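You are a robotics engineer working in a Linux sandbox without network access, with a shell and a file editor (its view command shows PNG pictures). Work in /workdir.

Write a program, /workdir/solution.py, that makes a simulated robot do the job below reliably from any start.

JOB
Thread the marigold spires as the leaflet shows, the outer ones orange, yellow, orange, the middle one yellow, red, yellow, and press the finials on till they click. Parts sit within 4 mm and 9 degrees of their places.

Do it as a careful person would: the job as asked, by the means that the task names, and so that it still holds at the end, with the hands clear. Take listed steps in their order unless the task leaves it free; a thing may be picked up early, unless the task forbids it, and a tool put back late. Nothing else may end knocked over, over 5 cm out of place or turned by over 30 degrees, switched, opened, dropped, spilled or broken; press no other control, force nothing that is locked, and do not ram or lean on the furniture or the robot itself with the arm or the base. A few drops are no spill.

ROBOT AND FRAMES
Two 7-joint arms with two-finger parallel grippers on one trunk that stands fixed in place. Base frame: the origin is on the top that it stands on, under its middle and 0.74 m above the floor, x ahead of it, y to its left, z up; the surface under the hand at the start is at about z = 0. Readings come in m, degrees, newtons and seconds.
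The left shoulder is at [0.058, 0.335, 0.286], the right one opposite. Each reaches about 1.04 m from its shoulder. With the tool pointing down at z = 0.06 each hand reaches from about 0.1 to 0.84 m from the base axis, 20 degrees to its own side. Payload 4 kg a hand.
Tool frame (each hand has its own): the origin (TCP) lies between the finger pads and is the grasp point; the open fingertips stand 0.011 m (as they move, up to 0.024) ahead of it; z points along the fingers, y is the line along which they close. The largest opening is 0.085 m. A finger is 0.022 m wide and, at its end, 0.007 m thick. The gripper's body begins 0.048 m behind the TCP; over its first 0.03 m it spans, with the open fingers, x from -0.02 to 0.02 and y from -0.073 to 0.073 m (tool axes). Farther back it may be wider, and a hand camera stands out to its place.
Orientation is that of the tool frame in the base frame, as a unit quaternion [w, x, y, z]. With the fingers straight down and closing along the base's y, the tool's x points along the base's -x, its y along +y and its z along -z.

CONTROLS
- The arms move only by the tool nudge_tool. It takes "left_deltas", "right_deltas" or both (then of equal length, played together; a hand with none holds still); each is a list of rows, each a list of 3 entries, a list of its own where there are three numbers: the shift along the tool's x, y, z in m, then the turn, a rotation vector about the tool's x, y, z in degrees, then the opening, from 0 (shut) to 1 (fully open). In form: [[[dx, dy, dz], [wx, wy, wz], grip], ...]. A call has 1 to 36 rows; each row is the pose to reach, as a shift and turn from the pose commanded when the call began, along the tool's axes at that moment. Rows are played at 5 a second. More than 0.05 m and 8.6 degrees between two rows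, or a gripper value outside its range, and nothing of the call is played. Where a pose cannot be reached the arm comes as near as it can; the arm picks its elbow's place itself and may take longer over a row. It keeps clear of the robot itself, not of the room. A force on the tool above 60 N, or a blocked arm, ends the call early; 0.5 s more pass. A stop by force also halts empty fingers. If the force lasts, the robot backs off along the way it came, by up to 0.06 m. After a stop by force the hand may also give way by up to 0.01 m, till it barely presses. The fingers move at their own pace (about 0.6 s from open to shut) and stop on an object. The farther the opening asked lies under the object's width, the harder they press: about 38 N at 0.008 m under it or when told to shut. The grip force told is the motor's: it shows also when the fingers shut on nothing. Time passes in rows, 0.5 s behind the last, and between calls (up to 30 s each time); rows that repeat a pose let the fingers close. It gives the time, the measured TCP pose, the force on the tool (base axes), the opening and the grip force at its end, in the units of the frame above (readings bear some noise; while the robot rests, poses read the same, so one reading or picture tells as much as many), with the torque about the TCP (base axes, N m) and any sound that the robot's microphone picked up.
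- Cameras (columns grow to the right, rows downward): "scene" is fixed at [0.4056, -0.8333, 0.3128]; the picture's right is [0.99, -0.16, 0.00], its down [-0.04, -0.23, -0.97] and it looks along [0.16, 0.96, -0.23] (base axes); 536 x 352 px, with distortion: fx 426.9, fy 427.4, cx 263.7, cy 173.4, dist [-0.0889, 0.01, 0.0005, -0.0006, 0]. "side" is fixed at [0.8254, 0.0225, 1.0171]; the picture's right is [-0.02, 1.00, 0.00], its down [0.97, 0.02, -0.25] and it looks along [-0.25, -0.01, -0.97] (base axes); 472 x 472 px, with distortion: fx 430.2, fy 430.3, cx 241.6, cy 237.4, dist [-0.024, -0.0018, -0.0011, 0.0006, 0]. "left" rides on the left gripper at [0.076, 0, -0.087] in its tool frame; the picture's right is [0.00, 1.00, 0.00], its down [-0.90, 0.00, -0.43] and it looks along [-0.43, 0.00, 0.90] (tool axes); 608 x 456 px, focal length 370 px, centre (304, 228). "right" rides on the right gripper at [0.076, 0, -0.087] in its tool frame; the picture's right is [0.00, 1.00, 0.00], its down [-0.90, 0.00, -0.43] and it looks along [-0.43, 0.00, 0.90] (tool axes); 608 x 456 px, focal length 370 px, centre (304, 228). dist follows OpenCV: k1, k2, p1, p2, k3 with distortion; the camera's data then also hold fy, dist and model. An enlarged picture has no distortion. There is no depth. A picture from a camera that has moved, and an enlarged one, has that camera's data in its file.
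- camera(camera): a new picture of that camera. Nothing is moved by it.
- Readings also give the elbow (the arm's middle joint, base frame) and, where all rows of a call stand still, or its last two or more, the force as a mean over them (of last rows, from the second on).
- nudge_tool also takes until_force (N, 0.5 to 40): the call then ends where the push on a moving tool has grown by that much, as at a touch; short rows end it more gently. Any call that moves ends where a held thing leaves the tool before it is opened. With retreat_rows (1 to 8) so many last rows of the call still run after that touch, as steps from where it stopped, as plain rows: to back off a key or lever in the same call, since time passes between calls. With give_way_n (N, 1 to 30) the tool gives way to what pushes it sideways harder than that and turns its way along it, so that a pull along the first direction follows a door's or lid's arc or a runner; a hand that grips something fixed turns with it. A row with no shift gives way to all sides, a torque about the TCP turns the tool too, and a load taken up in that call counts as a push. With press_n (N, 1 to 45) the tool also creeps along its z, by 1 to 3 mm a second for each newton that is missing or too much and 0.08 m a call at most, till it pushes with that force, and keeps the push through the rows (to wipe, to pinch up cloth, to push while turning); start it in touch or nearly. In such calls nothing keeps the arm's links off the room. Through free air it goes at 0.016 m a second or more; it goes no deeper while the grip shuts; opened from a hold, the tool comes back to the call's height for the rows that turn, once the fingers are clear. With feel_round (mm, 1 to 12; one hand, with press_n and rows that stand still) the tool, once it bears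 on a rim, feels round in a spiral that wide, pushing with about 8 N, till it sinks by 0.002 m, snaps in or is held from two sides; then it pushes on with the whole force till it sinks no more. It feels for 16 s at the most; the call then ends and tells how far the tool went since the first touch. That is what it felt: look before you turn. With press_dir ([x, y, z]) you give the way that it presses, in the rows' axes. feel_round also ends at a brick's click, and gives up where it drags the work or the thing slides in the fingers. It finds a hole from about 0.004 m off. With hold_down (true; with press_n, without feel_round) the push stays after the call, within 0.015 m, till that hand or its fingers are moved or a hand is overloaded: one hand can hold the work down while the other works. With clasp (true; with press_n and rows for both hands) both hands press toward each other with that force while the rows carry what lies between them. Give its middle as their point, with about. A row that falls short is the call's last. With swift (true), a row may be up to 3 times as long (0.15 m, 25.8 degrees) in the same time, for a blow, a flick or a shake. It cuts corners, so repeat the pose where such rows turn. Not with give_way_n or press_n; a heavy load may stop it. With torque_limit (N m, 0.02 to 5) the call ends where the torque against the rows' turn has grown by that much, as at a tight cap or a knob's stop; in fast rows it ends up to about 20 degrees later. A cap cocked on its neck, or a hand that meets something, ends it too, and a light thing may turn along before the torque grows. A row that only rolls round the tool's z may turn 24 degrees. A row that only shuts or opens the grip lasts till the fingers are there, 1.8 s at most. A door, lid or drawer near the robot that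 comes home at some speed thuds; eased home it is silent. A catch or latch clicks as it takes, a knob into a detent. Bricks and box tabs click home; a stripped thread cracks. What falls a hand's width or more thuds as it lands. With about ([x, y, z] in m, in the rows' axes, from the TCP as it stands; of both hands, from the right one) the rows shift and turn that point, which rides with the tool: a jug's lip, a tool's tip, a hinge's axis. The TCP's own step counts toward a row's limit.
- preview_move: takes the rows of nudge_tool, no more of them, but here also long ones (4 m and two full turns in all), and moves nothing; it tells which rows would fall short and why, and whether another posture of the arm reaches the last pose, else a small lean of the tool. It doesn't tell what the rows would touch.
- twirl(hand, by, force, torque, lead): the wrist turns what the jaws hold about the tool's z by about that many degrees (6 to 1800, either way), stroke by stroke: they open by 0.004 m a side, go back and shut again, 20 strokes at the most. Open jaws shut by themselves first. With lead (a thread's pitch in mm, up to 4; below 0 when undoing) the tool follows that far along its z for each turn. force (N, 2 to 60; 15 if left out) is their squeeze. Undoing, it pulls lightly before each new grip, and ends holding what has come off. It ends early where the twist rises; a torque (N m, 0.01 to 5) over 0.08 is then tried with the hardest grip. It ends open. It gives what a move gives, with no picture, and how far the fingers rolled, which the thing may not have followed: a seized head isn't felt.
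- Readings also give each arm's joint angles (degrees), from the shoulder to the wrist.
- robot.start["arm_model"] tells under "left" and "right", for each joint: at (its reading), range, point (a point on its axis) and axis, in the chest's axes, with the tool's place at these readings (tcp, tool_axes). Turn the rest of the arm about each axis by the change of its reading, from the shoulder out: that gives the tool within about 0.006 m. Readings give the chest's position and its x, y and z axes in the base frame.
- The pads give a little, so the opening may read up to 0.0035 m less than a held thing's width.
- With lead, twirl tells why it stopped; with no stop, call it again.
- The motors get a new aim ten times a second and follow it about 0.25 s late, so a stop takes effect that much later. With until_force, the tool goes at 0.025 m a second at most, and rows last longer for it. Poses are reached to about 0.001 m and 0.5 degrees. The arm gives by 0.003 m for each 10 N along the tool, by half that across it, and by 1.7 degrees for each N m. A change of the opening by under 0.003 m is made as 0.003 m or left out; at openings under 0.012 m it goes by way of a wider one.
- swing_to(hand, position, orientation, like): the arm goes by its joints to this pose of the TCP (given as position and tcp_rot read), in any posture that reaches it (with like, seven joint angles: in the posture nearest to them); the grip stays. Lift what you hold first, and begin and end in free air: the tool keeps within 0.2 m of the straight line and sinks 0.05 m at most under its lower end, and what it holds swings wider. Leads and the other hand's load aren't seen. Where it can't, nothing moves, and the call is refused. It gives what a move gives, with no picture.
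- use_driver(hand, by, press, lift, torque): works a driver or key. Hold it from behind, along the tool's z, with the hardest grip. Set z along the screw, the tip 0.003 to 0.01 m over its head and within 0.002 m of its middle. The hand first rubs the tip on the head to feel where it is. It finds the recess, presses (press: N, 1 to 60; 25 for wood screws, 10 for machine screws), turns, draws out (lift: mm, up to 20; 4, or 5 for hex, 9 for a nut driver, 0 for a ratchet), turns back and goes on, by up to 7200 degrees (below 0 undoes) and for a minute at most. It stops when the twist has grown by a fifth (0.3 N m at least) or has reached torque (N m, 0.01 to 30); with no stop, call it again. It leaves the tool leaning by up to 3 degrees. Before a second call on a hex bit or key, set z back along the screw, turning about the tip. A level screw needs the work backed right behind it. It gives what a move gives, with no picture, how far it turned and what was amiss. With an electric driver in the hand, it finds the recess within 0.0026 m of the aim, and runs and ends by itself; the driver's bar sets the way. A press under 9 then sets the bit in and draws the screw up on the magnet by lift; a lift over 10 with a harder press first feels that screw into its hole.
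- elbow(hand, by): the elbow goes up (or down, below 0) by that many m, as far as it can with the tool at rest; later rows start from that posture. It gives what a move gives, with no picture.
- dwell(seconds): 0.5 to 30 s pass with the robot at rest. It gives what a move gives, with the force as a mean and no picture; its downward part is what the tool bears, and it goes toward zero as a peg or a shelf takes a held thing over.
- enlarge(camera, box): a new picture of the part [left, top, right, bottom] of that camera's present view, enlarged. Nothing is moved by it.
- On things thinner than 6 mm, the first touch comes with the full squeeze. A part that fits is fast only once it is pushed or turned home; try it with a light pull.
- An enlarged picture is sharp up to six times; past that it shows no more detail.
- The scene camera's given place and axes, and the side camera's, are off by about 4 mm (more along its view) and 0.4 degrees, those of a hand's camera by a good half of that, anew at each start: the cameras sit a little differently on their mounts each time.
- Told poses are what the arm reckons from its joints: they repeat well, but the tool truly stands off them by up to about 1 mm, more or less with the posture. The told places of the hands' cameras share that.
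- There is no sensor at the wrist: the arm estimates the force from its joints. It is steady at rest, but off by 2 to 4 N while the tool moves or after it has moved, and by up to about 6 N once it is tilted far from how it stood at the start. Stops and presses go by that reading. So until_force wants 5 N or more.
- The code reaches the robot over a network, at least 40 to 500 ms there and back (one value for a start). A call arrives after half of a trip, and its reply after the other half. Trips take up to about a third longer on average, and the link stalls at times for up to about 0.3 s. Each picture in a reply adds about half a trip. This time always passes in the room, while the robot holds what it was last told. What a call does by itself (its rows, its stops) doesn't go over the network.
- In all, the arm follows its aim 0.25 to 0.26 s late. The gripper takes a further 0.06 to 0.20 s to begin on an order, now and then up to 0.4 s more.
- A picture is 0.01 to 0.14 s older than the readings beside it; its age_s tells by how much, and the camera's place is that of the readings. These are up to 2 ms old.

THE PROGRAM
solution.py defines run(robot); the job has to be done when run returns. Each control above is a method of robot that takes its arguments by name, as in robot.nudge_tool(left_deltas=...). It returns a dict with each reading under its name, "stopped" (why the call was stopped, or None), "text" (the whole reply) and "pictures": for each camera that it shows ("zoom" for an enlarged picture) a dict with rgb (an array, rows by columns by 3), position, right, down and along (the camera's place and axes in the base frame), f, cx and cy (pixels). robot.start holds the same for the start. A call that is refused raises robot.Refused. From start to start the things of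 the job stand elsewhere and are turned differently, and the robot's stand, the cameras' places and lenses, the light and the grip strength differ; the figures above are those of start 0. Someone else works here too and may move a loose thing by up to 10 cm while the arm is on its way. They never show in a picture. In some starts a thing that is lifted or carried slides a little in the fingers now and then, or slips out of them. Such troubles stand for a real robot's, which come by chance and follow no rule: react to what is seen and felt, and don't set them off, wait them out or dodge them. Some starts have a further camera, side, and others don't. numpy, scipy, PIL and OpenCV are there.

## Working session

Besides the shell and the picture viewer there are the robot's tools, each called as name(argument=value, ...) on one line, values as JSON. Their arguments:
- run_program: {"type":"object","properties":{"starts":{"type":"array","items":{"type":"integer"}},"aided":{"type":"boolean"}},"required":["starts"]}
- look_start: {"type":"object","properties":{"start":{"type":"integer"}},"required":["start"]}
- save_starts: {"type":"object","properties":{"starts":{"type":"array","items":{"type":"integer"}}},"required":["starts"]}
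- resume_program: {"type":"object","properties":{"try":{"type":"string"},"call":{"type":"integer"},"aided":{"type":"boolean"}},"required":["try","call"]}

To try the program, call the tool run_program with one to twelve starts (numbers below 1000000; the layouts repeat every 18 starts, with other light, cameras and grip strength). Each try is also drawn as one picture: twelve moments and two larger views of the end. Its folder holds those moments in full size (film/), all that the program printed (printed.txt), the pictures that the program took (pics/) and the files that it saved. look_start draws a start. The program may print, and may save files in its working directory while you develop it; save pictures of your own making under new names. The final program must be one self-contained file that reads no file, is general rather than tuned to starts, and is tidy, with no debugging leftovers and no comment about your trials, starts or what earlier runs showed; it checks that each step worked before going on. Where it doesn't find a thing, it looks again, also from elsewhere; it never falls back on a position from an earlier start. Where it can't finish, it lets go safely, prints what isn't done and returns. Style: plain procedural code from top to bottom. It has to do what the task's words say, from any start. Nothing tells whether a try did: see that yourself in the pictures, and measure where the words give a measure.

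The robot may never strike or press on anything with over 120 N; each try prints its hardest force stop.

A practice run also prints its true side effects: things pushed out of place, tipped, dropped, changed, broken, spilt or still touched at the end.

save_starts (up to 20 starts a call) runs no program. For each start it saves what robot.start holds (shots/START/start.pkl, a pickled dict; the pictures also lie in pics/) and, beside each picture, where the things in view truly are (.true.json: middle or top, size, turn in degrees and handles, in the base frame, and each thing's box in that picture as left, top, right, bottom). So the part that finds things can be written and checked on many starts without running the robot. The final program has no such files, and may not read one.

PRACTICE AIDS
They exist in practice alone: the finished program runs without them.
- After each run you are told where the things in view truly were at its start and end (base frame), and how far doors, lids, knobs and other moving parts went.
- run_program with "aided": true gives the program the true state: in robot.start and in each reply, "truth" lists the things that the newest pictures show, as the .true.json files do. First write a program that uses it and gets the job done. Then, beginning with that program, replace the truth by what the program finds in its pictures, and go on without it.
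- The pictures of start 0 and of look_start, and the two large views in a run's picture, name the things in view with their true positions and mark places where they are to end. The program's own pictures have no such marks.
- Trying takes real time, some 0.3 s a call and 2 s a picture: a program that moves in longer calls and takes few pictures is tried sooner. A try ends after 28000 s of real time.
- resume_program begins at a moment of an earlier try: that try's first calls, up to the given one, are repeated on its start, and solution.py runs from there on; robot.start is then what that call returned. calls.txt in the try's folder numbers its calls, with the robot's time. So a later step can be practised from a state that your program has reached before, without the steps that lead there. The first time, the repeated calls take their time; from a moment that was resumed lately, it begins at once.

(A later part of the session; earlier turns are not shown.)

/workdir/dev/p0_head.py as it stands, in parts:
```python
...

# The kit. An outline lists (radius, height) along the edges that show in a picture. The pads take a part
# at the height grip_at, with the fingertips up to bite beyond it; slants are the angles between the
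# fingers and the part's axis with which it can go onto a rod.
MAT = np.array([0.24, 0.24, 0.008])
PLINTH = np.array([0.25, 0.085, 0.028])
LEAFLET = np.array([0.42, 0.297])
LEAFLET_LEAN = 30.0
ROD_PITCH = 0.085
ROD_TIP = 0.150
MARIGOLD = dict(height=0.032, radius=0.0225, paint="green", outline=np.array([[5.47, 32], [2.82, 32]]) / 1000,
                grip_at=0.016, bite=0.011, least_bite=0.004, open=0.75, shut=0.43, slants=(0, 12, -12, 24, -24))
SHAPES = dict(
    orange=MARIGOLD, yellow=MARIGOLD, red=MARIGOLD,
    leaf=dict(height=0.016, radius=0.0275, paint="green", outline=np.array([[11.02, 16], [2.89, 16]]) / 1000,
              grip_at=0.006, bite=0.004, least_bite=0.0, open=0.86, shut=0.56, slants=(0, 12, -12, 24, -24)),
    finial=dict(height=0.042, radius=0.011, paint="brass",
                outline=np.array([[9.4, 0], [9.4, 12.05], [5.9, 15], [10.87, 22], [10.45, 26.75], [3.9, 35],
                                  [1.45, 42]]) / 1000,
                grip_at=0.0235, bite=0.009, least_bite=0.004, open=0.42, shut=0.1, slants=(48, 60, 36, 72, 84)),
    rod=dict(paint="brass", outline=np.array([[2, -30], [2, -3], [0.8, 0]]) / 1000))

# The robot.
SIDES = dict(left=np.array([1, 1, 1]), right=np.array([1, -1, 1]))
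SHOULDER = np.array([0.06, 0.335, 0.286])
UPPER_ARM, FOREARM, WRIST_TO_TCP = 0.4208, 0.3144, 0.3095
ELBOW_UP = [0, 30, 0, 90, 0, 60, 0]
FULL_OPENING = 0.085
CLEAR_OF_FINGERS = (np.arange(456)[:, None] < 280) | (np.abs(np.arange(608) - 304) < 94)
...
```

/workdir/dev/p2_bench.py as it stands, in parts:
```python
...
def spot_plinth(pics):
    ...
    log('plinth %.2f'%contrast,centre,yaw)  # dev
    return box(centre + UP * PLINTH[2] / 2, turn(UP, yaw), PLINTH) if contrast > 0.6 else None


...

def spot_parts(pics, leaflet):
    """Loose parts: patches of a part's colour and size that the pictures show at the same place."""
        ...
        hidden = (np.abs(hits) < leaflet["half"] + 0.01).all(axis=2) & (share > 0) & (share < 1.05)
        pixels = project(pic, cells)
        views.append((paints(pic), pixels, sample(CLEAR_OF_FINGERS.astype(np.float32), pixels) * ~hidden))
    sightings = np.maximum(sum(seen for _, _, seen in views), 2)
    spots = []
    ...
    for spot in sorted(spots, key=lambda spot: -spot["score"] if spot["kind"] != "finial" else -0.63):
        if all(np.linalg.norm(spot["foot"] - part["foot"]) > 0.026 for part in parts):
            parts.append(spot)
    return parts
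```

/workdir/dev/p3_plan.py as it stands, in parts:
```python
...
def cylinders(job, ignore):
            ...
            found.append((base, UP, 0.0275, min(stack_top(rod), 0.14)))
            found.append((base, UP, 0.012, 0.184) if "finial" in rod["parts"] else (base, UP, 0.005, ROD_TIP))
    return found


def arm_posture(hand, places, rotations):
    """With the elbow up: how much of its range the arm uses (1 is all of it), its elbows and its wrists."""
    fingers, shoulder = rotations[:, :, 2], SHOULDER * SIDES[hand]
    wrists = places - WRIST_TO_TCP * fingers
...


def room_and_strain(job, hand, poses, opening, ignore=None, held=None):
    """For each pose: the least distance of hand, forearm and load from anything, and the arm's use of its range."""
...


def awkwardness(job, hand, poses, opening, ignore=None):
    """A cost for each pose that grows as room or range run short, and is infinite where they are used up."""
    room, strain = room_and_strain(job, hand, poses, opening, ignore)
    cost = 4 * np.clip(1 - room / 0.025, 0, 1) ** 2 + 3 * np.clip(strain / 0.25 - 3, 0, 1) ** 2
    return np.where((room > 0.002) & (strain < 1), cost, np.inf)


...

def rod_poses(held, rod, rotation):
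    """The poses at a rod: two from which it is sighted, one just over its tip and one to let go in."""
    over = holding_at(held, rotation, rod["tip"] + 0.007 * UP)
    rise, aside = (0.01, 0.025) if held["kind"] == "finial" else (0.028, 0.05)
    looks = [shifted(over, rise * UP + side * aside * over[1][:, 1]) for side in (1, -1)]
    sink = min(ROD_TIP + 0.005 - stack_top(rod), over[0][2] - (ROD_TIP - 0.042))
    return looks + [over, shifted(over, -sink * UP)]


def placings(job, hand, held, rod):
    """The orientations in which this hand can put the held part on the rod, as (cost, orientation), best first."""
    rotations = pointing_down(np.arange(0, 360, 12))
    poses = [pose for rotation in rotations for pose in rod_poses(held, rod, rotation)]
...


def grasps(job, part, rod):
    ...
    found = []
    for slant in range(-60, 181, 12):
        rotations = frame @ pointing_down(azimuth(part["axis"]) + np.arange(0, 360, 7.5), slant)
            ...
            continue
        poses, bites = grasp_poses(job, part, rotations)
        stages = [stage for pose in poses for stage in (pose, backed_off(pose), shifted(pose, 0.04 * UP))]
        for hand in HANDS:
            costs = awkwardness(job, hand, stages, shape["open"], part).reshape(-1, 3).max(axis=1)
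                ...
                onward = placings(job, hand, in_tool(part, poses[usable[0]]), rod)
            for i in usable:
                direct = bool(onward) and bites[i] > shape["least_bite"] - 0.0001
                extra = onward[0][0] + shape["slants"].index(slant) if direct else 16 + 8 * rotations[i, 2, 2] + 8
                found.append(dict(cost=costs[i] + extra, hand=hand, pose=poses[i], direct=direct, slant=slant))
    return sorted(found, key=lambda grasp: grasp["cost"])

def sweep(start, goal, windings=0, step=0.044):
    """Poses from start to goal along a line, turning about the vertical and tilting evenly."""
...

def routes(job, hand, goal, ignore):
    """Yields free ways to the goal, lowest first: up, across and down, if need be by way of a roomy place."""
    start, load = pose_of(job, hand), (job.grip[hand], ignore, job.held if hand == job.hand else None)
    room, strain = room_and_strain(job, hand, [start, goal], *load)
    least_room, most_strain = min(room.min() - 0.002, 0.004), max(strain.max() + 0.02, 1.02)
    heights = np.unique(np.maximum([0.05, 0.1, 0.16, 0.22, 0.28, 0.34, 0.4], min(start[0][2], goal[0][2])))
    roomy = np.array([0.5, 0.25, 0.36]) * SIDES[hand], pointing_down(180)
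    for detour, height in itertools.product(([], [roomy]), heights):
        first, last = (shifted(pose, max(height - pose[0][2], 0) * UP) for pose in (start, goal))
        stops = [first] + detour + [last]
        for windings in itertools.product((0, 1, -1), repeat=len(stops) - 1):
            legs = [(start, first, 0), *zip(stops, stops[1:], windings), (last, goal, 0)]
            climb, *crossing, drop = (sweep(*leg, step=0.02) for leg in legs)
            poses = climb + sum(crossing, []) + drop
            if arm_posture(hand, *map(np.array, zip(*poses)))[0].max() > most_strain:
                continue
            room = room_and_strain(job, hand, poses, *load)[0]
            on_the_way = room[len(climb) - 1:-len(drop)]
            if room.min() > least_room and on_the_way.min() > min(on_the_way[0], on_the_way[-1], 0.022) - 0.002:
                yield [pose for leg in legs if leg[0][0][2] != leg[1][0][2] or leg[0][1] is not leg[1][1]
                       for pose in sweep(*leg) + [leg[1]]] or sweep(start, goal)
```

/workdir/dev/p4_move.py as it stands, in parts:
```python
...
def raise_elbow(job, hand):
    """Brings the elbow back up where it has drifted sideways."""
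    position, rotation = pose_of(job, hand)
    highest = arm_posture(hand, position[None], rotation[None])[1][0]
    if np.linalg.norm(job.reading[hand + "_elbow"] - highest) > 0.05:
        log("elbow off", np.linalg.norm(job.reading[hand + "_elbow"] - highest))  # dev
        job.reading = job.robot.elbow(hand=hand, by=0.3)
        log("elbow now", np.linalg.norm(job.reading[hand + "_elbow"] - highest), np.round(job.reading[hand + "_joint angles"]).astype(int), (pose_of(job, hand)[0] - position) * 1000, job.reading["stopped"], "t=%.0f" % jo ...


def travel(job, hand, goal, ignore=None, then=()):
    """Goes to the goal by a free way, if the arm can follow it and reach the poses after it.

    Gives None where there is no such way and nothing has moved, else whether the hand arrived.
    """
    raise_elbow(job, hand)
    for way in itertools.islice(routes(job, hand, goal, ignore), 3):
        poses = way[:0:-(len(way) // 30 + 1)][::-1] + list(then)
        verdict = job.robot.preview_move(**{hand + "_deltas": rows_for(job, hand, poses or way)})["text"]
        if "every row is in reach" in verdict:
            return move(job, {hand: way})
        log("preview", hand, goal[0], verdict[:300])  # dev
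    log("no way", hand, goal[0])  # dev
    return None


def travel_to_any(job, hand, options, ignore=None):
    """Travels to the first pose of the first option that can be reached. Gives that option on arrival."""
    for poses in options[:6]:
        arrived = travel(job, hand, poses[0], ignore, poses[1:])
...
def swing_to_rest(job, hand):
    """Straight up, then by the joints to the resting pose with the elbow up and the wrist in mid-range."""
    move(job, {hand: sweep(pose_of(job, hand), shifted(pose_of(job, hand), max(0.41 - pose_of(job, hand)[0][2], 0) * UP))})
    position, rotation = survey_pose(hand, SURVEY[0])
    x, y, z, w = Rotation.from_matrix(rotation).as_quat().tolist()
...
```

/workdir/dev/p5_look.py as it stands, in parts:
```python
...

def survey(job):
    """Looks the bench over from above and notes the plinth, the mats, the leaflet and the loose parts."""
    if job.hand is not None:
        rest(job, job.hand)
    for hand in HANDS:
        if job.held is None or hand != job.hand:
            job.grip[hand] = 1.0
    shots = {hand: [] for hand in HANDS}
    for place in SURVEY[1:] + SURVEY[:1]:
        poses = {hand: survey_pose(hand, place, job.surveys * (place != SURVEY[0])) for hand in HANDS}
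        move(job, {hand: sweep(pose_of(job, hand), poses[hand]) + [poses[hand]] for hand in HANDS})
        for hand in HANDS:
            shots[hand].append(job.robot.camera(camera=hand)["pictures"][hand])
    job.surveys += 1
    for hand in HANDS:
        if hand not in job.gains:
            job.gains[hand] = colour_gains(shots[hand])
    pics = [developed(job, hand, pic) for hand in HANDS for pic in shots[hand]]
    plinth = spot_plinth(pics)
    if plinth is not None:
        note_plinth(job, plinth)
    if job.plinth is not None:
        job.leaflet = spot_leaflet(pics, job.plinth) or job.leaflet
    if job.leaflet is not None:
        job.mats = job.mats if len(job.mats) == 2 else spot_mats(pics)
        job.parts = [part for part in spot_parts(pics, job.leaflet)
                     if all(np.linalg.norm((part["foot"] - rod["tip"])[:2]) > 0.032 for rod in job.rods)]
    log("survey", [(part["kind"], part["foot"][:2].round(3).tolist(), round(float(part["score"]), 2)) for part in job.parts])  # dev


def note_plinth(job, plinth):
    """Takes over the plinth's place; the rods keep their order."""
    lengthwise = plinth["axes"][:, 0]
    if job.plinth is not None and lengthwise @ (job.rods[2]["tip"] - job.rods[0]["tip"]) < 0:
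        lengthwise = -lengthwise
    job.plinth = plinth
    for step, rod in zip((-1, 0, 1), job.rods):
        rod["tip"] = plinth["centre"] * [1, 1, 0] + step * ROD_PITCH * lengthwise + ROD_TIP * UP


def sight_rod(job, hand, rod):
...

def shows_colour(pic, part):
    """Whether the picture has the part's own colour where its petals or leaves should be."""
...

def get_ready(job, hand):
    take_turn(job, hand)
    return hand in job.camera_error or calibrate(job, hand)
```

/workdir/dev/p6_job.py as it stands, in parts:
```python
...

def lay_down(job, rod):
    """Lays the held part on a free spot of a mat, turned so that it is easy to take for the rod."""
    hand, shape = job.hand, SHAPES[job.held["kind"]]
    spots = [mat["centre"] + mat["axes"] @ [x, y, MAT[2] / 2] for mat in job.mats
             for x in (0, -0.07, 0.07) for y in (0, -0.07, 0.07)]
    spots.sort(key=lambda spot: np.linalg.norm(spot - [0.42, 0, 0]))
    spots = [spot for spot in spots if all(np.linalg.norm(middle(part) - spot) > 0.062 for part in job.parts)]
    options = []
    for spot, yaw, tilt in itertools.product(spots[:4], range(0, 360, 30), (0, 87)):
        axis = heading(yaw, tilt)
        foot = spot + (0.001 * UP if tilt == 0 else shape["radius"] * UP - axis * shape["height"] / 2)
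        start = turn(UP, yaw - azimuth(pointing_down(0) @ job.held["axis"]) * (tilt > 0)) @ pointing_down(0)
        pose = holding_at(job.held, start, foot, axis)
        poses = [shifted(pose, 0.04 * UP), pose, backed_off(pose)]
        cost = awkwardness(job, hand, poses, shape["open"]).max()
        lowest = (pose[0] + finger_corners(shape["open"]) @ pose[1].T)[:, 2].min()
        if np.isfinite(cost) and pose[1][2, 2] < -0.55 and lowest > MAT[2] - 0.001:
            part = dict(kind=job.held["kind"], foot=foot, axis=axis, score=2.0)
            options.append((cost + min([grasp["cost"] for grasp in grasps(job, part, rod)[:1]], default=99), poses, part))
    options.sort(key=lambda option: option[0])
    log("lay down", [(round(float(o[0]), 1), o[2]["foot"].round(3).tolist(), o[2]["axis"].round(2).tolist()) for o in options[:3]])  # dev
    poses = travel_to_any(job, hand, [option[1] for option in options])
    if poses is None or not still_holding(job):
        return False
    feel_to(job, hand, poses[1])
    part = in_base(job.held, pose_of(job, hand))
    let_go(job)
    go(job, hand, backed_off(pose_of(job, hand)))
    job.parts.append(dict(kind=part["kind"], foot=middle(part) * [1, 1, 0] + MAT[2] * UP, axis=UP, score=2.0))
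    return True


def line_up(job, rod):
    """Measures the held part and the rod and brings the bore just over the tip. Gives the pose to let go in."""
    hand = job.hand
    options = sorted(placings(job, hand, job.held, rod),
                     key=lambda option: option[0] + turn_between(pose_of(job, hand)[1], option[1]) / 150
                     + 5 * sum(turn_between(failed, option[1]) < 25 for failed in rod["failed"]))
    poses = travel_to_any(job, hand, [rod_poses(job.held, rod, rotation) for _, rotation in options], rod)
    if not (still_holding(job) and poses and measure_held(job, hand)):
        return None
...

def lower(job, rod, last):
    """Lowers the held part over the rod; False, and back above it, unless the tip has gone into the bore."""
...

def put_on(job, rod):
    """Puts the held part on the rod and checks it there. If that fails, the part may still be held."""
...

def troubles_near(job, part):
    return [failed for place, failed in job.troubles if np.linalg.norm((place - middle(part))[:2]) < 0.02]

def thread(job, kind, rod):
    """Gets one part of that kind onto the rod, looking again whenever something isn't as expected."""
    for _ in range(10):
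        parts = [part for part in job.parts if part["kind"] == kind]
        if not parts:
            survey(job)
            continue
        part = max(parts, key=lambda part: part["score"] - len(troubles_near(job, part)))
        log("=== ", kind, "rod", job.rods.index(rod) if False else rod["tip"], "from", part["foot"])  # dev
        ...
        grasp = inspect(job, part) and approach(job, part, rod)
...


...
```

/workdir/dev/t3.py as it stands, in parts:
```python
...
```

```bash
cd /workdir; mkdir -p dev/old3; cp dev/p[0-9]_*.py dev/old3/; cp solution.py dev/old3/solution_run013.py
python3 - <<'EOF'
import re
def sub(path, old, new, count=1):
    s = open(path).read()
    assert s.count(old) >= 1, (path, old)
    open(path, 'w').write(s.replace(old, new, count))
def between(path, start, end, new):
    s = open(path).read()
    i = s.index(start); j = s.index(end, i) if end else len(s)
    open(path, 'w').write(s[:i] + new + s[j:])

P3 = 'dev/p3_plan.py'
between(P3, 'def room_and_strain(', 'def awkwardness(', '''def body_balls(hand, poses, opening, held):
    """For each pose the centres of the balls round hand, load and forearm; their radii; which aren't at the fingers."""
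    places, rotations = (np.array(column) for column in zip(*poses))
    _, elbows, wrists = arm_posture(hand, poses)
    balls = hand_balls(opening)
    if held is not None:
        balls = np.vstack([balls, [*middle(held), 0.024]])
    forearm = wrists[:, None] + np.array([0.2, 0.4, 0.6])[:, None] * (elbows - wrists)[:, None]
    centres = np.concatenate([places[:, None] + np.einsum("nij,bj->nbi", rotations, balls[:, :3]), forearm], axis=1)
    return centres, np.concatenate([balls[:, 3], [0.05] * 3]), np.concatenate([balls[:, 2] < -0.03, [True] * 3])


def clearance(job, hand, poses, opening, ignore=None, held=None):
    """For each pose the least distance of hand, load and forearm from anything."""
    centres, radii, behind_fingers = body_balls(hand, poses, opening, held)
    distances = [np.where(behind_fingers, centres[..., 2] - MAT[2], 1), box_distance(centres, job.plinth),
                 box_distance(centres, job.leaflet) - 0.012]
    distances += [cylinder_distance(centres, *cylinder) for cylinder in cylinders(job, ignore)]
    return (np.min(distances, axis=0) - radii).min(axis=1)


def near_spires(job, hand, poses):
    """For each pose: whether the hand could meet the spires there, had someone pushed the plinth meanwhile."""
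    top = SPIRE_TOP if any("finial" in rod["parts"] for rod in job.rods) else ROD_TIP
    zone = box(job.plinth["centre"] * [1, 1, 0], job.plinth["axes"], [0.44, 0.28, 2 * top + 0.01])
    centres, radii, _ = body_balls(hand, poses, job.grip[hand], job.held if hand == job.hand else None)
    return (box_distance(centres, zone) < radii).any(axis=1)


''')
sub(P3, '''    room, strain = room_and_strain(job, hand, poses, opening, ignore)
    cost =''', '''    room, strain = clearance(job, hand, poses, opening, ignore), arm_posture(hand, poses)[0]
    cost =''')
sub(P3, '''def arm_posture(hand, places, rotations):
    """With the elbow up: how much of its range the arm uses (1 is all of it), its elbows and its wrists."""
''', '''def arm_posture(hand, poses):
    """With the elbow up: how much of its range the arm uses (1 is all of it), its elbows and its wrists."""
    places, rotations = (np.array(column) for column in zip(*poses))
''')
sub(P3, '(base, UP, 0.012, 0.184)', '(base, UP, 0.012, SPIRE_TOP)')
sub('dev/p0_head.py', 'ROD_TIP = 0.150\n', 'ROD_TIP = 0.150\nSPIRE_TOP = 0.184\n')

between(P3, 'def rod_poses(', 'def placings(', '''def rod_poses(held, rod, rotation):
    """The poses at a rod: two from which it is sighted past the part, one just over its tip and one to let go in."""
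    over = holding_at(held, rotation, rod["tip"] + 0.007 * UP)
    if held["kind"] == "finial":
        looks = [shifted(over, 0.01 * UP + side * over[1][:, 1]) for side in (0.025, -0.025)]
    else:
        looks = [(rod["tip"] - over[1] @ [0, side, 0.065], over[1]) for side in (-0.05, 0.05)]
    sink = min(ROD_TIP + 0.005 - stack_top(rod), over[0][2] - (ROD_TIP - 0.042))
    return looks + [over, shifted(over, -sink * UP)]


''')
sub(P3, 'for slant in range(-60, 181, 12):', 'for slant in range(-168, 145, 12):')
sub(P3, '''            for i in usable:
                direct = bool(onward) and bites[i] > shape["least_bite"] - 0.0001
                extra = onward[0][0] + shape["slants"].index(slant) if direct else 16 + 8 * rotations[i, 2, 2] + 8
''', '''            for i in usable:
                direct = bool(onward) and bites[i] > shape["least_bite"] - 0.0001
                extra = onward[0][0] + shape["slants"].index(slant) if direct else 16 + detour + rotations[i, 2, 2]
''')
sub(P3, '''        poses, bites = grasp_poses(job, part, rotations)
        stages''', '''        poses, bites = grasp_poses(job, part, rotations)
        detour = 1 + abs(abs(slant) - shape["lay_at"][0]) / 8 + 2 * (slant > 96)
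        stages''')

between(P3, 'def sweep(', 'def routes(', '''def layings(job, rod):
    """The ways to lay the held part on a free spot of a mat, easy to take for the rod, best first.

    Each has three poses: above the spot, on it and backed off.
    """
    kind, shape = job.held["kind"], SHAPES[job.held["kind"]]
    steps = np.linspace(-0.08, 0.08, 7)
    grid = [mat["centre"] + mat["axes"] @ [x, y, MAT[2] / 2] for mat in job.mats for x in steps for y in steps]
    spots = []
    for spot in sorted(grid, key=lambda spot: np.linalg.norm(spot - [0.42, 0, 0])):
        if all(np.linalg.norm(spot - other) > 0.062 for other in spots + [middle(part) for part in job.parts]):
            spots.append(spot)
    level = turn(UP, -azimuth(pointing_down(0) @ job.held["axis"])) @ pointing_down(0)
    found = []
    for spot in spots[:5]:
        onward = None
        for yaw in range(0, 360, 30):
            for tilt in shape["lay_at"]:
                axis = heading(yaw, tilt)
                rise = shape["radius"] * np.hypot(*axis[:2]) + shape["height"] / 2 * abs(axis[2]) + 0.0005
                pose = holding_at(job.held, turn(UP, yaw) @ level, spot + rise * UP - shape["height"] / 2 * axis, axis)
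                poses = [shifted(pose, 0.04 * UP), pose, backed_off(pose)]
                cost = awkwardness(job, job.hand, poses, shape["open"]).max() + 3 * pose[1][2, 2]
                fingertips = pose[0] + finger_corners(shape["open"]) @ pose[1].T
                if np.isfinite(cost) and pose[1][2, 2] < -0.25 and fingertips[:, 2].min() > MAT[2] - 0.001:
                    if onward is None or kind == "finial":
                        lying = in_base(job.held, pose) if kind == "finial" else dict(kind=kind, foot=spot, axis=UP)
                        onward = min([grasp["cost"] for grasp in grasps(job, lying, rod)], default=99)
                    found.append((cost + onward + abs(tilt - shape["lay_at"][0]) / 4, poses))
                    break
    found.sort(key=lambda laying: laying[0])
    log("layings", [(round(float(c), 1), middle(in_base(job.held, p[1])).round(3).tolist(), in_base(job.held, p[1])["axis"].round(2).tolist()) for c, p in found[:3]])  # dev
    return [poses for _, poses in found]


def sweep(start, goal, windings=0, step=0.044):
    """Poses from start to goal along a line, turning about the vertical and tilting evenly."""
    spin = (azimuth(goal[1][:, 1]) - azimuth(start[1][:, 1]) + 180) % 360 - 180 + 360 * windings
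    tilt = Rotation.from_matrix(turn(UP, -spin) @ goal[1] @ start[1].T).as_rotvec()
    count = max(np.linalg.norm(goal[0] - start[0]) / step, (abs(spin) + np.degrees(np.linalg.norm(tilt))) / 7.6)
    shares = np.linspace(0, 1, int(count) + 2)[1:]
    rotations = turn(UP, spin * shares) @ Rotation.from_rotvec(shares[:, None] * tilt).as_matrix() @ start[1]
    return list(zip(start[0] + shares[:, None] * (goal[0] - start[0]), rotations))


''')
between(P3, 'def routes(', None, '''def routes(job, hand, goal, ignore):
    """Yields free ways to the goal: up, across and down, if need be by way of a roomy place.

    Ways that cross low beside the spires or go to the end of the arm's range come last.
    """
    start, load = pose_of(job, hand), (job.grip[hand], ignore, job.held if hand == job.hand else None)
    least_room = min(clearance(job, hand, [start, goal], *load).min() - 0.002, 0.004)
    most_strain = max(arm_posture(hand, [start, goal])[0].max() + 0.02, 1.02)
    heights = np.unique(np.maximum([0.05, 0.1, 0.16, 0.21, 0.25, 0.29, 0.34, 0.4], min(start[0][2], goal[0][2])))
    roomy = np.array([0.45, 0.18, 0.32]) * SIDES[hand], pointing_down(180)
    far = np.linalg.norm((goal[0] - start[0])[:2]) > 0.1
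    second_best = []
    for windings in [(0,), (1,), (-1,), *itertools.product((0, 1, -1), repeat=2)]:
        ways = []
        for height in heights:
            first, last = (shifted(pose, max(height - pose[0][2], 0) * UP) for pose in (start, goal))
            stops = [first, roomy, last] if len(windings) == 2 else [first, last]
            legs = [(start, first, 0), *zip(stops, stops[1:], windings), (last, goal, 0)]
            climb, *crossings, drop = (sweep(*leg, step=0.02) for leg in legs)
            crossing = climb[-1:] + sum(crossings, [])
            strain = arm_posture(hand, climb + crossing + drop)[0].max()
            if strain > most_strain + 0.1:
                continue
            room = clearance(job, hand, crossing, *load)
            if (room.min() > min(room[0], room[-1], 0.022) - 0.002
                    and clearance(job, hand, climb + crossing + drop, *load).min() > least_room):
                flaws = 2 * (strain > most_strain) + (far and near_spires(job, hand, crossing).any())
                ways.append((flaws, [pose for leg in legs for pose in sweep(*leg) + [leg[1]]]))
                if not flaws:
                    yield ways.pop()[1]
                    break
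        second_best += sorted(ways, key=lambda way: way[0])[:1]
    for _, way in sorted(second_best, key=lambda way: way[0]):
        yield way

''')

P4 = 'dev/p4_move.py'
sub(P4, '''    position, rotation = pose_of(job, hand)
    highest = arm_posture(hand, position[None], rotation[None])[1][0]
''', '''    highest = arm_posture(hand, [pose_of(job, hand)])[1][0]
''')
sub(P4, ', (pose_of(job, hand)[0] - position) * 1000, job.reading["stopped"], "t=%.0f" % job.reading["time"])  # dev', ', job.reading["stopped"], "t=%.0f" % job.reading["time"])  # dev')
between(P4, 'def travel(job', 'def travel_to_any(', '''def travel(job, hand, goal, ignore=None, then=()):
    """Goes to the goal by a free way, if the arm can follow it and reach the poses after it.

    Beside the spires it goes slowly and stops at a touch. Gives None where there is no such way and
    nothing has moved, else whether the hand arrived.
    """
    raise_elbow(job, hand)
    for way in itertools.islice(routes(job, hand, goal, ignore), 4):
        poses = way[::-(len(way) // 30 + 1)][::-1] + list(then)
        verdict = job.robot.preview_move(**{hand + "_deltas": rows_for(job, hand, poses)})["text"]
        if "every row is in reach" in verdict:
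            free = len(np.trim_zeros(~near_spires(job, hand, way), "b"))
            return move(job, {hand: way[:free]}) and move(job, {hand: way[free:]}, until_force=15)
        log("preview", hand, goal[0], verdict[:300])  # dev
    log("no way", hand, goal[0])  # dev
    return None


''')
sub(P4, '''    move(job, {hand: sweep(pose_of(job, hand), shifted(pose_of(job, hand), max(0.41 - pose_of(job, hand)[0][2], 0) * UP))})
''', '''    start = pose_of(job, hand)
    go(job, hand, shifted(start, max(0.41 - start[0][2], 0) * UP), step=0.044)
''')

H = 'dev/p0_head.py'
between(H, '# The kit.', '# The robot.', '''# The kit. An outline lists (radius, height) along the edges that show in a picture. The pads take a part
# at the height grip_at, with the fingertips up to bite beyond it. slants are the angles between the fingers
# and the part's axis with which it can go onto a rod, lay_at the tilts in which it may be laid down.
MAT = np.array([0.24, 0.24, 0.008])
PLINTH = np.array([0.25, 0.085, 0.028])
LEAFLET = np.array([0.42, 0.297])
LEAFLET_LEAN = 30.0
ROD_PITCH = 0.085
ROD_TIP = 0.150
SPIRE_TOP = 0.184
MARIGOLD = dict(
    height=0.032, radius=0.0225, paint="green", outline=np.array([[5.47, 32], [2.82, 32]]) / 1000,
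    grip_at=0.016, bite=0.011, least_bite=0.004, open=0.75, shut=0.43,
    slants=(0, 12, -12, 24, -24), lay_at=range(0, 97, 12))
LEAF = dict(
    height=0.016, radius=0.0275, paint="green", outline=np.array([[11.02, 16], [2.89, 16]]) / 1000,
    grip_at=0.006, bite=0.004, least_bite=0.0, open=0.86, shut=0.56,
    slants=(0, 12, -12, 24, -24), lay_at=range(0, 97, 12))
FINIAL = dict(
    height=0.042, radius=0.011, paint="brass",
    outline=np.array([[9.4, 0], [9.4, 12.05], [5.9, 15], [10.87, 22], [10.45, 26.75], [3.9, 35], [1.45, 42]]) / 1000,
    grip_at=0.0235, bite=0.009, least_bite=0.004, open=0.42, shut=0.1,
    slants=(48, 60, 36, 72, 84), lay_at=(87, 110, 0))
ROD = dict(paint="brass", outline=np.array([[2, -30], [2, -3], [0.8, 0]]) / 1000)
SHAPES = dict(orange=MARIGOLD, yellow=MARIGOLD, red=MARIGOLD, leaf=LEAF, finial=FINIAL)

''')
EOF
echo done
```

```text
done
```

```bash
cd /workdir; cat > dev/ed.py <<'EOF'
def sub(path, old, new, count=1):
    s = open(path).read()
    assert s.count(old) >= 1, (path, old)
    open(path, 'w').write(s.replace(old, new, count))
def between(path, start, end, new):
    s = open(path).read()
    i = s.index(start); j = s.index(end, i) if end else len(s)
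    open(path, 'w').write(s[:i] + new + s[j:])
H,P1,P2,P3,P4,P5,P6=['/workdir/dev/'+n for n in 'p0_head.py p1_fit.py p2_bench.py p3_plan.py p4_move.py p5_look.py p6_job.py'.split()]
EOF
python3 - <<'EOF'
import sys; sys.path.insert(0,'dev')
from ed import *
between(P5, 'def survey(job):', 'def shows_colour(', '''def survey(job):
    """Looks the bench over from above and notes the plinth, the mats, the leaflet and the loose parts."""
    if job.hand is not None:
        rest(job, job.hand)
    job.grip = dict.fromkeys(HANDS, 1.0)
    shots = {hand: [] for hand in HANDS}
    for place in SURVEY[1:] + SURVEY[:1]:
        poses = {hand: survey_pose(hand, place, job.surveys * (place != SURVEY[0])) for hand in HANDS}
        move(job, {hand: sweep(pose_of(job, hand), poses[hand]) + [poses[hand]] for hand in HANDS})
        for hand in HANDS:
            shots[hand].append(job.robot.camera(camera=hand)["pictures"][hand])
    job.surveys += 1
    job.gains = job.gains or {hand: colour_gains(shots[hand]) for hand in HANDS}
    pics = [developed(job, hand, pic) for hand in HANDS for pic in shots[hand]]
    plinth = spot_plinth(pics)
    if plinth is not None:
        note_plinth(job, plinth)
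    if job.plinth is not None:
        job.leaflet = spot_leaflet(pics, job.plinth) or job.leaflet
    if job.leaflet is not None:
        job.mats = max(spot_mats(pics), job.mats, key=len)
        job.parts = spot_parts(pics, job.leaflet, job.rods)
    log("survey", [(part["kind"], part["foot"][:2].round(3).tolist(), round(float(part["score"]), 2)) for part in job.parts])  # dev


def note_plinth(job, plinth):
    """Takes over the plinth's place. The rods keep their order, and have yet to be sighted from close by."""
    lengthwise = plinth["axes"][:, 0]
    if job.plinth is not None and lengthwise @ (job.rods[2]["tip"] - job.rods[0]["tip"]) < 0:
        lengthwise = -lengthwise
    job.plinth, job.rods_sighted = plinth, False
    for step, rod in zip((-1, 0, 1), job.rods):
        rod["tip"] = plinth["centre"] * [1, 1, 0] + step * ROD_PITCH * lengthwise + ROD_TIP * UP


def sight_rod(job, hand, rod):
    """The line of sight to the rod's tip as (picture, direction), or None."""
    bare = np.clip(ROD_TIP - stack_top(rod) - 0.002, 0.008, 0.03)
    pic = close_up(job, hand, rod["tip"], 0.06)
    fit = fit_shape(pic, dict(ROD, outline=np.maximum(ROD["outline"], [0, -bare])), [(rod["tip"], UP)], 0.015, 0.5)
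    return fit and (pic, unit(fit["foot"] - pic["position"]))


def locate_rod(job, rod, sightings):
    """Moves the rod to where two lines of sight cross, seen from above. False if they miss its tip's height.

    A rod that stands well off its noted place may be a neighbour on a plinth that was moved.
    """
    eyes = np.array([pic["position"] for pic, _ in sightings])
    directions = np.array([direction for _, direction in sightings])
    normals = np.cross(directions, UP)
    tip = np.array([*np.linalg.solve(normals[:, :2], dot(normals, eyes)), ROD_TIP])
    miss = np.linalg.norm(np.cross(tip - eyes, directions), axis=1).max()
    log("rod", tip, "moved", (tip - rod["tip"]) * 1000, "miss", miss * 1000)  # dev
    if miss < 0.003 and np.linalg.norm(tip - rod["tip"]) < 0.008:
        rod["tip"] = tip
        return True
    job.rods_sighted = miss >= 0.003
    return False


def calibrate(job, hand):
    """Sights a rod from all round: that gives its place and how far the hand's camera sits off its told one."""
    rod = job.rods[2 if "finial" in job.rods[1]["parts"] else 1]
    facing = azimuth(SHOULDER * SIDES[hand] - rod["tip"])
    views = np.array(list(itertools.product(range(-135, 136, 15), (10, 0, -20, -40), (0.075, 0.13))))
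    rotations = np.array([pointing_down(facing + yaw, lean) for yaw, lean, _ in views])
    rows, sides, used = [], [], np.zeros(len(views))
    for yaw, side in ((-100, 0.055), (-35, -0.055), (35, 0.055), (100, -0.055)):
        poses = [(rod["tip"] - rotation @ [0, side, far], rotation) for rotation, far in zip(rotations, views[:, 2])]
        costs = awkwardness(job, hand, poses, job.grip[hand]) + used + np.abs(views - [yaw, 10, 0]) @ [0.04, 0.03, 30]
        options = [[poses[i]] for i in np.argsort(costs) if np.isfinite(costs[i])]
        sighting = travel_to_any(job, hand, options[::2]) and sight_rod(job, hand, rod)
        used += 4 * (turn_between(pose_of(job, hand)[1], rotations) < 25)
        if sighting:
            pic, direction = sighting
            for normal in across(direction):
                rows.append([*normal[:2], *(-normal @ pic["axes"])])
                sides.append(normal @ (pic["position"] - ROD_TIP * UP))
    if len(rows) < 6:
        return False
    trust = 10 if hand in job.camera_error else 0.08
    answer = np.linalg.lstsq(np.vstack([rows, trust * np.eye(5)[2:]]), sides + [0, 0, 0], rcond=None)[0]
    miss = np.abs(rows @ answer - sides).max()
    log("calibrate", hand, len(sides), answer[:2], "shift", (answer[:2] - rod["tip"][:2]) * 1000, answer[2:] * 1000, "miss", miss * 1000)  # dev
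    if miss > 0.002:
        return False
    job.camera_error.setdefault(hand, answer[2:])
    shift = np.array([*answer[:2], ROD_TIP]) - rod["tip"]
    job.rods_sighted = np.linalg.norm(shift) < 0.02
    for rod in job.rods:
        rod["tip"] = rod["tip"] + shift
    return job.rods_sighted


''')
between(P5, 'def get_ready(', None, '''def get_ready(job, hand):
    take_turn(job, hand)
    return job.rods_sighted and hand in job.camera_error or calibrate(job, hand)

''')

sub(P2, 'if contrast > 0.6 else None', 'if contrast > 0.5 else None')
sub(P2, 'def spot_parts(pics, leaflet):', 'def spot_parts(pics, leaflet, rods):')
sub(P2, '''        pixels = project(pic, cells)
        views.append((paints(pic), pixels, sample(CLEAR_OF_FINGERS.astype(np.float32), pixels) * ~hidden))
''', '''        clear, pixels = CLEAR_OF_FINGERS.astype(np.float32), project(pic, cells)
        for rod in rods:
            for z in np.arange(PLINTH[2] + 0.008, stack_top(rod), 0.016):
                point = rod["tip"] * [1, 1, 0] + z * UP
                centre = np.clip(project(pic, point), -2000, 2000).astype(int).tolist()
                cv2.circle(clear, centre, int(0.028 / max(pixel_size(pic, point), 0.0002)), 0, -1)
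        views.append((paints(pic), pixels, sample(clear, pixels) * ~hidden))
''')
sub(P2, '''        if all(np.linalg.norm(spot["foot"] - part["foot"]) > 0.026 for part in parts):
''', '''        if (all(np.linalg.norm(spot["foot"] - part["foot"]) > 0.026 for part in parts)
                and all(np.linalg.norm((spot["foot"] - rod["tip"])[:2]) > 0.032 for rod in rods)):
''')

between(P6, 'def lay_down(', 'def lower(', '''def lay_down(job, rod):
    """Lays the held part on a mat, where it can be taken anew. False if that didn't work."""
    hand = job.hand
    for _ in range(2):
        poses = still_holding(job) and travel_to_any(job, hand, layings(job, rod))
        if poses and still_holding(job):
            feel_to(job, hand, poses[1])
            part = in_base(job.held, pose_of(job, hand))
            let_go(job)
            go(job, hand, backed_off(pose_of(job, hand)))
            job.parts.append(dict(kind=part["kind"], foot=middle(part) * [1, 1, 0] + MAT[2] * UP, axis=UP, score=2))
            return True
    return False


def line_up(job, rod):
    """Measures the held part and the rod and brings the bore just over the tip. Gives the pose to let go in."""
    hand = job.hand
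    options = sorted(placings(job, hand, job.held, rod),
                     key=lambda option: option[0] + turn_between(pose_of(job, hand)[1], option[1]) / 150
                     + 5 * sum(turn_between(failed, option[1]) < 25 for failed in rod["failed"]))
    poses = travel_to_any(job, hand, [rod_poses(job.held, rod, rotation) for _, rotation in options], rod)
    if not (still_holding(job) and poses and measure_held(job, hand)):
        return None
    rotation, poses = poses[0][1], rod_poses(job.held, rod, poses[0][1])
    if turn_between(rotation, poses[0][1]) > 12:
        return None
    rod["failed"].append(rotation)
    first = sight_rod(job, hand, rod)
    second = go(job, hand, poses[1], until_force=15) and sight_rod(job, hand, rod)
    job.rods_sighted = bool(first or second)
    if not (first and second and locate_rod(job, rod, [first, second])):
        return None
    for _ in range(4):
        here, (over, last) = pose_of(job, hand), rod_poses(job.held, rod, rotation)[2:]
        if np.linalg.norm(over[0] - here[0]) < 0.0012 and turn_between(over[1], here[1]) < 1.2:
            return last if move(job, {hand: [over]}) else None
        level = shifted(over, max(here[0][2] - over[0][2], 0) * UP)
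        move(job, {hand: sweep(here, level, step=0.03) + sweep(level, over, step=0.015) + [over]})
        if not (still_holding(job) and measure_held(job, hand)):
            return None
    return None


''')
between(P6, 'def put_on(', 'def troubles_near(', '''def sits_on(job, rod, kind):
    """Draws the open hand back and looks whether a part of that kind sits on top of the spire."""
    hand, here = job.hand, pose_of(job, job.hand)
    seated = dict(kind=kind, foot=rod["tip"] * [1, 1, 0] + stack_top(rod) * UP, axis=UP)
    if kind != "finial":
        go(job, hand, shifted(here, max(ROD_TIP + 0.05 - here[0][2], 0) * UP))
        return shows_colour(close_up(job, hand, middle(seated), 0.1), seated)
    go(job, hand, backed_off(here))
    seen = measure(job, hand, seated, True)
    return seen is not None and np.linalg.norm(middle(seen) - middle(seated)) < 0.012


def put_on(job, rod):
    """Puts the held part on the rod and checks it there. If that fails, the part may still be held."""
    hand, kind = job.hand, job.held["kind"]
    for _ in range(5):
        last, job.heard = line_up(job, rod), ""
        if last is not None and lower(job, rod, last):
            if kind == "finial" and still_holding(job):
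                press(job, 28)
            let_go(job)
        if not (still_holding(job) and job.rods_sighted):
            break
    if still_holding(job) or np.linalg.norm(pose_of(job, hand)[0] - rod["tip"]) > 0.055:
        return False
    set_fingers(job, hand, SHAPES[kind]["open"])
    if not sits_on(job, rod, kind):
        return False
    for _ in range(2):
        if kind == "finial" and not clicked(job):
            press_with_palm(job, rod)
    rod.update(parts=rod["parts"] + [kind], clicked=kind == "finial" and clicked(job), failed=[])
    return True


''')
between(P6, 'def thread(', 'def run(', '''def thread(job, kind, rod):
    """Gets one part of that kind onto the rod, looking again whenever something isn't as expected."""
    for _ in range(12):
        parts = [part for part in job.parts if part["kind"] == kind]
        if parts:
            part = max(parts, key=lambda part: part["score"] - len(troubles_near(job, part)))
            log("=== ", kind, "rod", rod["tip"], "from", part["foot"])  # dev
            part["failed"] = [rotation for rotation in troubles_near(job, part) if rotation is not None]
            grasp = inspect(job, part) and approach(job, part, rod)
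            if not (grasp and grip(job, part, grasp["pose"])):
                job.troubles.append((middle(part), grasp["pose"][1] if grasp else None))
            elif grasp["direct"] and put_on(job, rod):
                return
            elif lay_down(job, rod) and job.rods_sighted:
                continue
            if still_holding(job):
                raise Stuck(f"no place to lay down a part ({kind})")
        survey(job)
    raise Stuck(f"no part ({kind}) could be got onto its rod")


''')
sub(P6, '''        rods=[dict(tip=None, parts=[], clicked=False) for _ in range(3)])''', '''        rods=[dict(tip=None, parts=[], clicked=False, failed=[]) for _ in range(3)], rods_sighted=False)''')
EOF
dev/build.sh dev; sed -n 1,60p dev/t3.py
```

```text
1332 solution.py
from lib import *
import time,os,sys
os.chdir('/workdir')
ims=[]
RUN=lambda s:'008' if s in(0,9) else '009' if s<9 else '010'
def pics_of(s,run=None):
    P=[]
    for h in HANDS:
        V=views(s,h,run or RUN(s))[:7];g=colour_gains(V);P+=[prep(v,g) for v in V]
    return P
def check(s,P):
    out=[]
    import lib
    lib.log=lambda *a:out.append(a[0])
    t=time.time();pl=spot_plinth(P);M=spot_mats(P);lf=spot_leaflet(P,pl);t1=time.time()
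    parts=spot_parts(P,lf or box(np.array([0,0,-5.]),np.eye(3),[.1]*3));t2=time.time()
    T=truth(s%18);msg=[]
    for th in T:
        if 'teak' in th['name']: tp=th;continue
        k='leaf' if 'leaf' in th['name'] else 'finial' if 'finial' in th['name'] else [c for c in('orange','yellow','red') if c in th['name']][0]
        d=[(np.linalg.norm(p['foot'][:2]-th['centre'][:2]),i) for i,p in enumerate(parts) if p['kind']==k]
        if d and min(d)[0]<.02: parts[min(d)[1]]['ok']=min(d)[0]
        else: msg.append('MISS %s %s'%(k,th['centre']))
    print(s,'%.1fs %.1fs'%(t1-t,t2-t1),' '.join(out),'perr %.3f %d'%(np.linalg.norm(pl['centre'][:2]-tp['centre'][:2]),(azimuth(pl['axes'][:,0])-tp['yaw']+90)%180-90),'maxerr %.3f minscore %.2f'%(max(p.get('ok',0) for p in parts),min(p['score'] for p in parts if 'ok' in p)),msg,['%s %s %.2f'%(p['kind'],p['foot'][:2].round(2),p['score']) for p in parts if 'ok' not in p])
    X=map_cells(0.008);acc=0;n=0
    for p in P:
        U=project(p,X);w=sample(np.ones((280,608),np.float32),U);acc=acc+sample(p['image'],U)*w[...,None];n=n+w
    im=(acc/np.maximum(n,1)[...,None]).clip(0,255).astype(np.uint8)
    px=lambda Q:((Q-X[0,0])[:,:2]/CELL*16).astype(np.int32)
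    for b in [pl]+M:
        if b: cv2.polylines(im,[px(b['centre']+(np.array([[1,1,1],[1,-1,1],[-1,-1,1],[-1,1,1]])*b['half'])@b['axes'].T)],True,(0,255,255),1,cv2.LINE_AA,4)
    if lf: cv2.polylines(im,[px(lf['centre']+(np.array([[1,-1,1],[1,-1,-1],[-1,-1,-1],[-1,-1,1]])*lf['half'])@lf['axes'].T)],True,(0,0,255),2,cv2.LINE_AA,4)
    ims.append(cv2.resize(im[20:-20,40:-60],None,fx=.6,fy=.6,interpolation=cv2.INTER_AREA))
if __name__=='__main__':
  for s in range(18):
    check(s,pics_of(s))
  mont(ims,'/workdir/dev/m1.png',6)
```

```bash
cd /workdir; python3 - <<'EOF'
import sys; sys.path.insert(0,'dev')
from ed import *
sub(P5, '''    if miss < 0.003 and np.linalg.norm(tip - rod["tip"]) < 0.008:
        rod["tip"] = tip
        return True
    job.rods_sighted = miss >= 0.003
    return False
''', '''    if miss > 0.003:
        return False
    job.rods_sighted = np.linalg.norm(tip - rod["tip"]) < 0.008
    if job.rods_sighted:
        rod["tip"] = tip
    return job.rods_sighted
''')
sub(P5, 'np.linalg.norm(shift) < 0.02', 'np.linalg.norm(shift) < 0.012')
sub(P6, '''                press(job, 28)
            let_go(job)
''', '''                press(job, 28)
            job.held = None
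''')
EOF
cat > dev/mkjobs.py <<'EOF'
from t3 import *
import lib,pickle
lib.log=lambda *a:None
J={}
for s in range(18):
    P=pics_of(s)
    job=SimpleNamespace(plinth=None,rods=[dict(tip=None,parts=[],clicked=False,failed=[]) for _ in range(3)],hand=None,held=None,grip=dict.fromkeys(HANDS,1.0))
    note_plinth(job,spot_plinth(P));job.leaflet=spot_leaflet(P,job.plinth);job.mats=spot_mats(P);job.parts=spot_parts(P,job.leaflet,job.rods)
    J[s]=vars(job);print(s,len(job.parts),job.plinth['centre'],azimuth(job.plinth['axes'][:,0]),[m['centre'][:2] for m in job.mats])
pickle.dump(J,open('/workdir/dev/jobs.pkl','wb'))
EOF
cd dev; python3 mkjobs.py; grep -n -E "^plinth" ../runs/013_start1/log.txt; sed -n 524,546p ../runs/013_start1/log.txt | cut -c1-220
```

```text
0 15 [0.4889 0.0453 0.014 ] 96.00000000000001 [array([0.7357, 0.2079]), array([ 0.3522, -0.1975])]
1 15 [ 0.4422 -0.0894  0.014 ] 70.0 [array([ 0.4813, -0.3912]), array([0.4778, 0.1927])]
2 15 [0.4326 0.0072 0.014 ] 144.0 [array([0.684 , 0.2125]), array([ 0.2897, -0.1944])]
3 15 [0.5466 0.1128 0.014 ] 164.0 [array([0.7353, 0.2748]), array([ 0.3511, -0.1212])]
4 15 [0.5202 0.1335 0.014 ] 22.0 [array([0.7568, 0.2785]), array([ 0.3374, -0.1054])]
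5 15 [0.5041 0.0099 0.014 ] 122.0 [array([0.7262, 0.1992]), array([ 0.3279, -0.1789])]
6 15 [0.5021 0.0724 0.014 ] 56.0 [array([0.7529, 0.2334]), array([ 0.3534, -0.1919])]
7 15 [0.4545 0.0333 0.014 ] 140.0 [array([0.7241, 0.2092]), array([ 0.359 , -0.2121])]
8 15 [0.5021 0.006  0.014 ] 82.0 [array([ 0.5968, -0.3006]), array([0.5767, 0.2897])]
9 15 [0.4786 0.0714 0.014 ] 84.0 [array([0.7488, 0.2071]), array([ 0.3513, -0.1918])]
10 15 [0.5558 0.0093 0.014 ] 40.0 [array([ 0.3562, -0.1952]), array([0.736 , 0.2029])]
11 15 [0.5384 0.0055 0.014 ] 100.0 [array([0.7252, 0.2228]), array([ 0.3642, -0.185 ])]
12 15 [ 0.5702 -0.021   0.014 ] 109.99999999999999 [array([0.7444, 0.2238]), array([ 0.3553, -0.2066])]
13 15 [0.534  0.0953 0.014 ] 96.00000000000001 [array([ 0.3381, -0.1172]), array([0.7533, 0.2785])]
14 15 [0.5456 0.1573 0.014 ] 112.0 [array([0.2665, 0.2158]), array([0.8337, 0.2388])]
15 15 [0.5183 0.0114 0.014 ] 132.0 [array([ 0.5819, -0.2693]), array([0.5636, 0.2914])]
16 15 [0.4604 0.0608 0.014 ] 134.0 [array([ 0.3459, -0.2043]), array([0.7205, 0.2151])]
17 15 [0.5029 0.0933 0.014 ] 152.0 [array([0.7388, 0.2021]), array([ 0.3782, -0.1757])]
19:plinth 0.79 [0.4422, -0.0894, 0.0] 70
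81:plinth 0.77 [0.4802, -0.1212, 0.0] 66
===  finial rod [0.4422, -0.2074, 0.1506] from [0.6075, -0.345, 0.008]
move left 14 [0.4, 0.46, 0.4] err [0.3, 0.8, -0.9] 0.1 F [0.4, -0.9, 0.0] 0.0636 0.0 [-12, 7, 11, 82, -1, 91, 23]  t=467
move left 1 [0.4003, 0.4608, 0.41] err [0.1, -0.2, 0.1] 0.0 F [0.5, -0.8, -2.7] 0.0639 0.0 [-12, 7, 11, 80, -1, 93, 23]  t=468
swing left [-0.0003, 0.0, 0.0004] [-18.8, 6.8, 2.7, 82.1, -0.3, 91.3, 21.5] None
move right 9 [0.6075, -0.345, 0.149] err [-0.2, 0.4, -0.5] 0.2 F [0.4, 1.4, -1.2] 0.0364 0.0 [-5, 40, -5, 78, 4, 62, -1]  t=471
   fit [0.636, -0.4365, 0.0073] [0.2749, 0.9598, 0.0572] agree 0.84 painted 1.00
measure finial [0.6418, -0.4163, 0.0085] tilt 86.7 az 74 truth (1.6, [-0.2, -0.3, -1.5], 87)
   fit [0.5927, -0.3479, 0.0201] [0.8706, 0.1284, -0.4749] agree 0.81 painted 0.89
measure finial [0.611, -0.3452, 0.0101] tilt 118.4 az 8 truth (1.4, [-1.0, -0.2, -0.9], 118)
move right 22 [0.5898, -0.3481, 0.0844] err [-0.7, -1.0, 0.7] 0.2 F [0.7, 1.4, 1.6] 0.0364 0.0 [-2, 37, 14, 106, -50, 32, -91]  t=480
move right 5 [0.5866, -0.3488, 0.0728] err [0.5, 0.7, -0.6] 0.4 F [2.1, 0.2, 1.9] 0.0364 0.1 [1, 36, 8, 116, -71, 11, -99]  t=482
   fit [0.592, -0.3481, 0.0219] [0.8707, 0.1255, -0.4755] agree 0.92 painted 1.00
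measure finial [0.6103, -0.3455, 0.0119] tilt 118.4 az 8 truth (2.0, [-1.7, -0.5, 0.9], 118)
grasp right slant 144 direct False cost 19.7334 z [0.4282, 0.0631, -0.9015] x [-0.8919, -0.1315, -0.4328]
move right 2 [0.5932, -0.3479, 0.0593] err [-0.6, -0.0, 0.1] 0.5 F [2.2, -0.7, 0.6] 0.0364 0.1 [-4, 38, 3, 115, -75, 8, -94]  t=483
move right 8 [0.6082, -0.3457, 0.0277] err [0.6, 0.1, 0.7] 0.2 F [3.3, 0.1, 0.4] 0.0364 0.1 [-15, 44, -15, 112, -74, -4, -90]  t=486
   fit [0.5916, -0.3479, 0.0219] [0.8679, 0.1227, -0.4813] agree 0.96 painted 1.00
measure finial [0.6099, -0.3454, 0.0118] tilt 118.8 az 8 truth (2.3, [-2.1, -0.4, 0.8], 118)
move right 4 [0.6088, -0.3456, 0.0284] err [0.4, 0.5, 0.0] 0.4 F [3.4, 0.2, 2.0] 0.0211 31.0 [-12, 44, -10, 112, -77, -1, -89]  t=488
move right 3 [0.6092, -0.3451, 0.0684] err [-0.6, -0.1, -0.3] 0.2 F [2.4, 0.5, 0.3] 0.0211 30.9 [4, 38, 12, 112, -69, 13, -102]  t=489
lay down []
lay down []
lay down []
```

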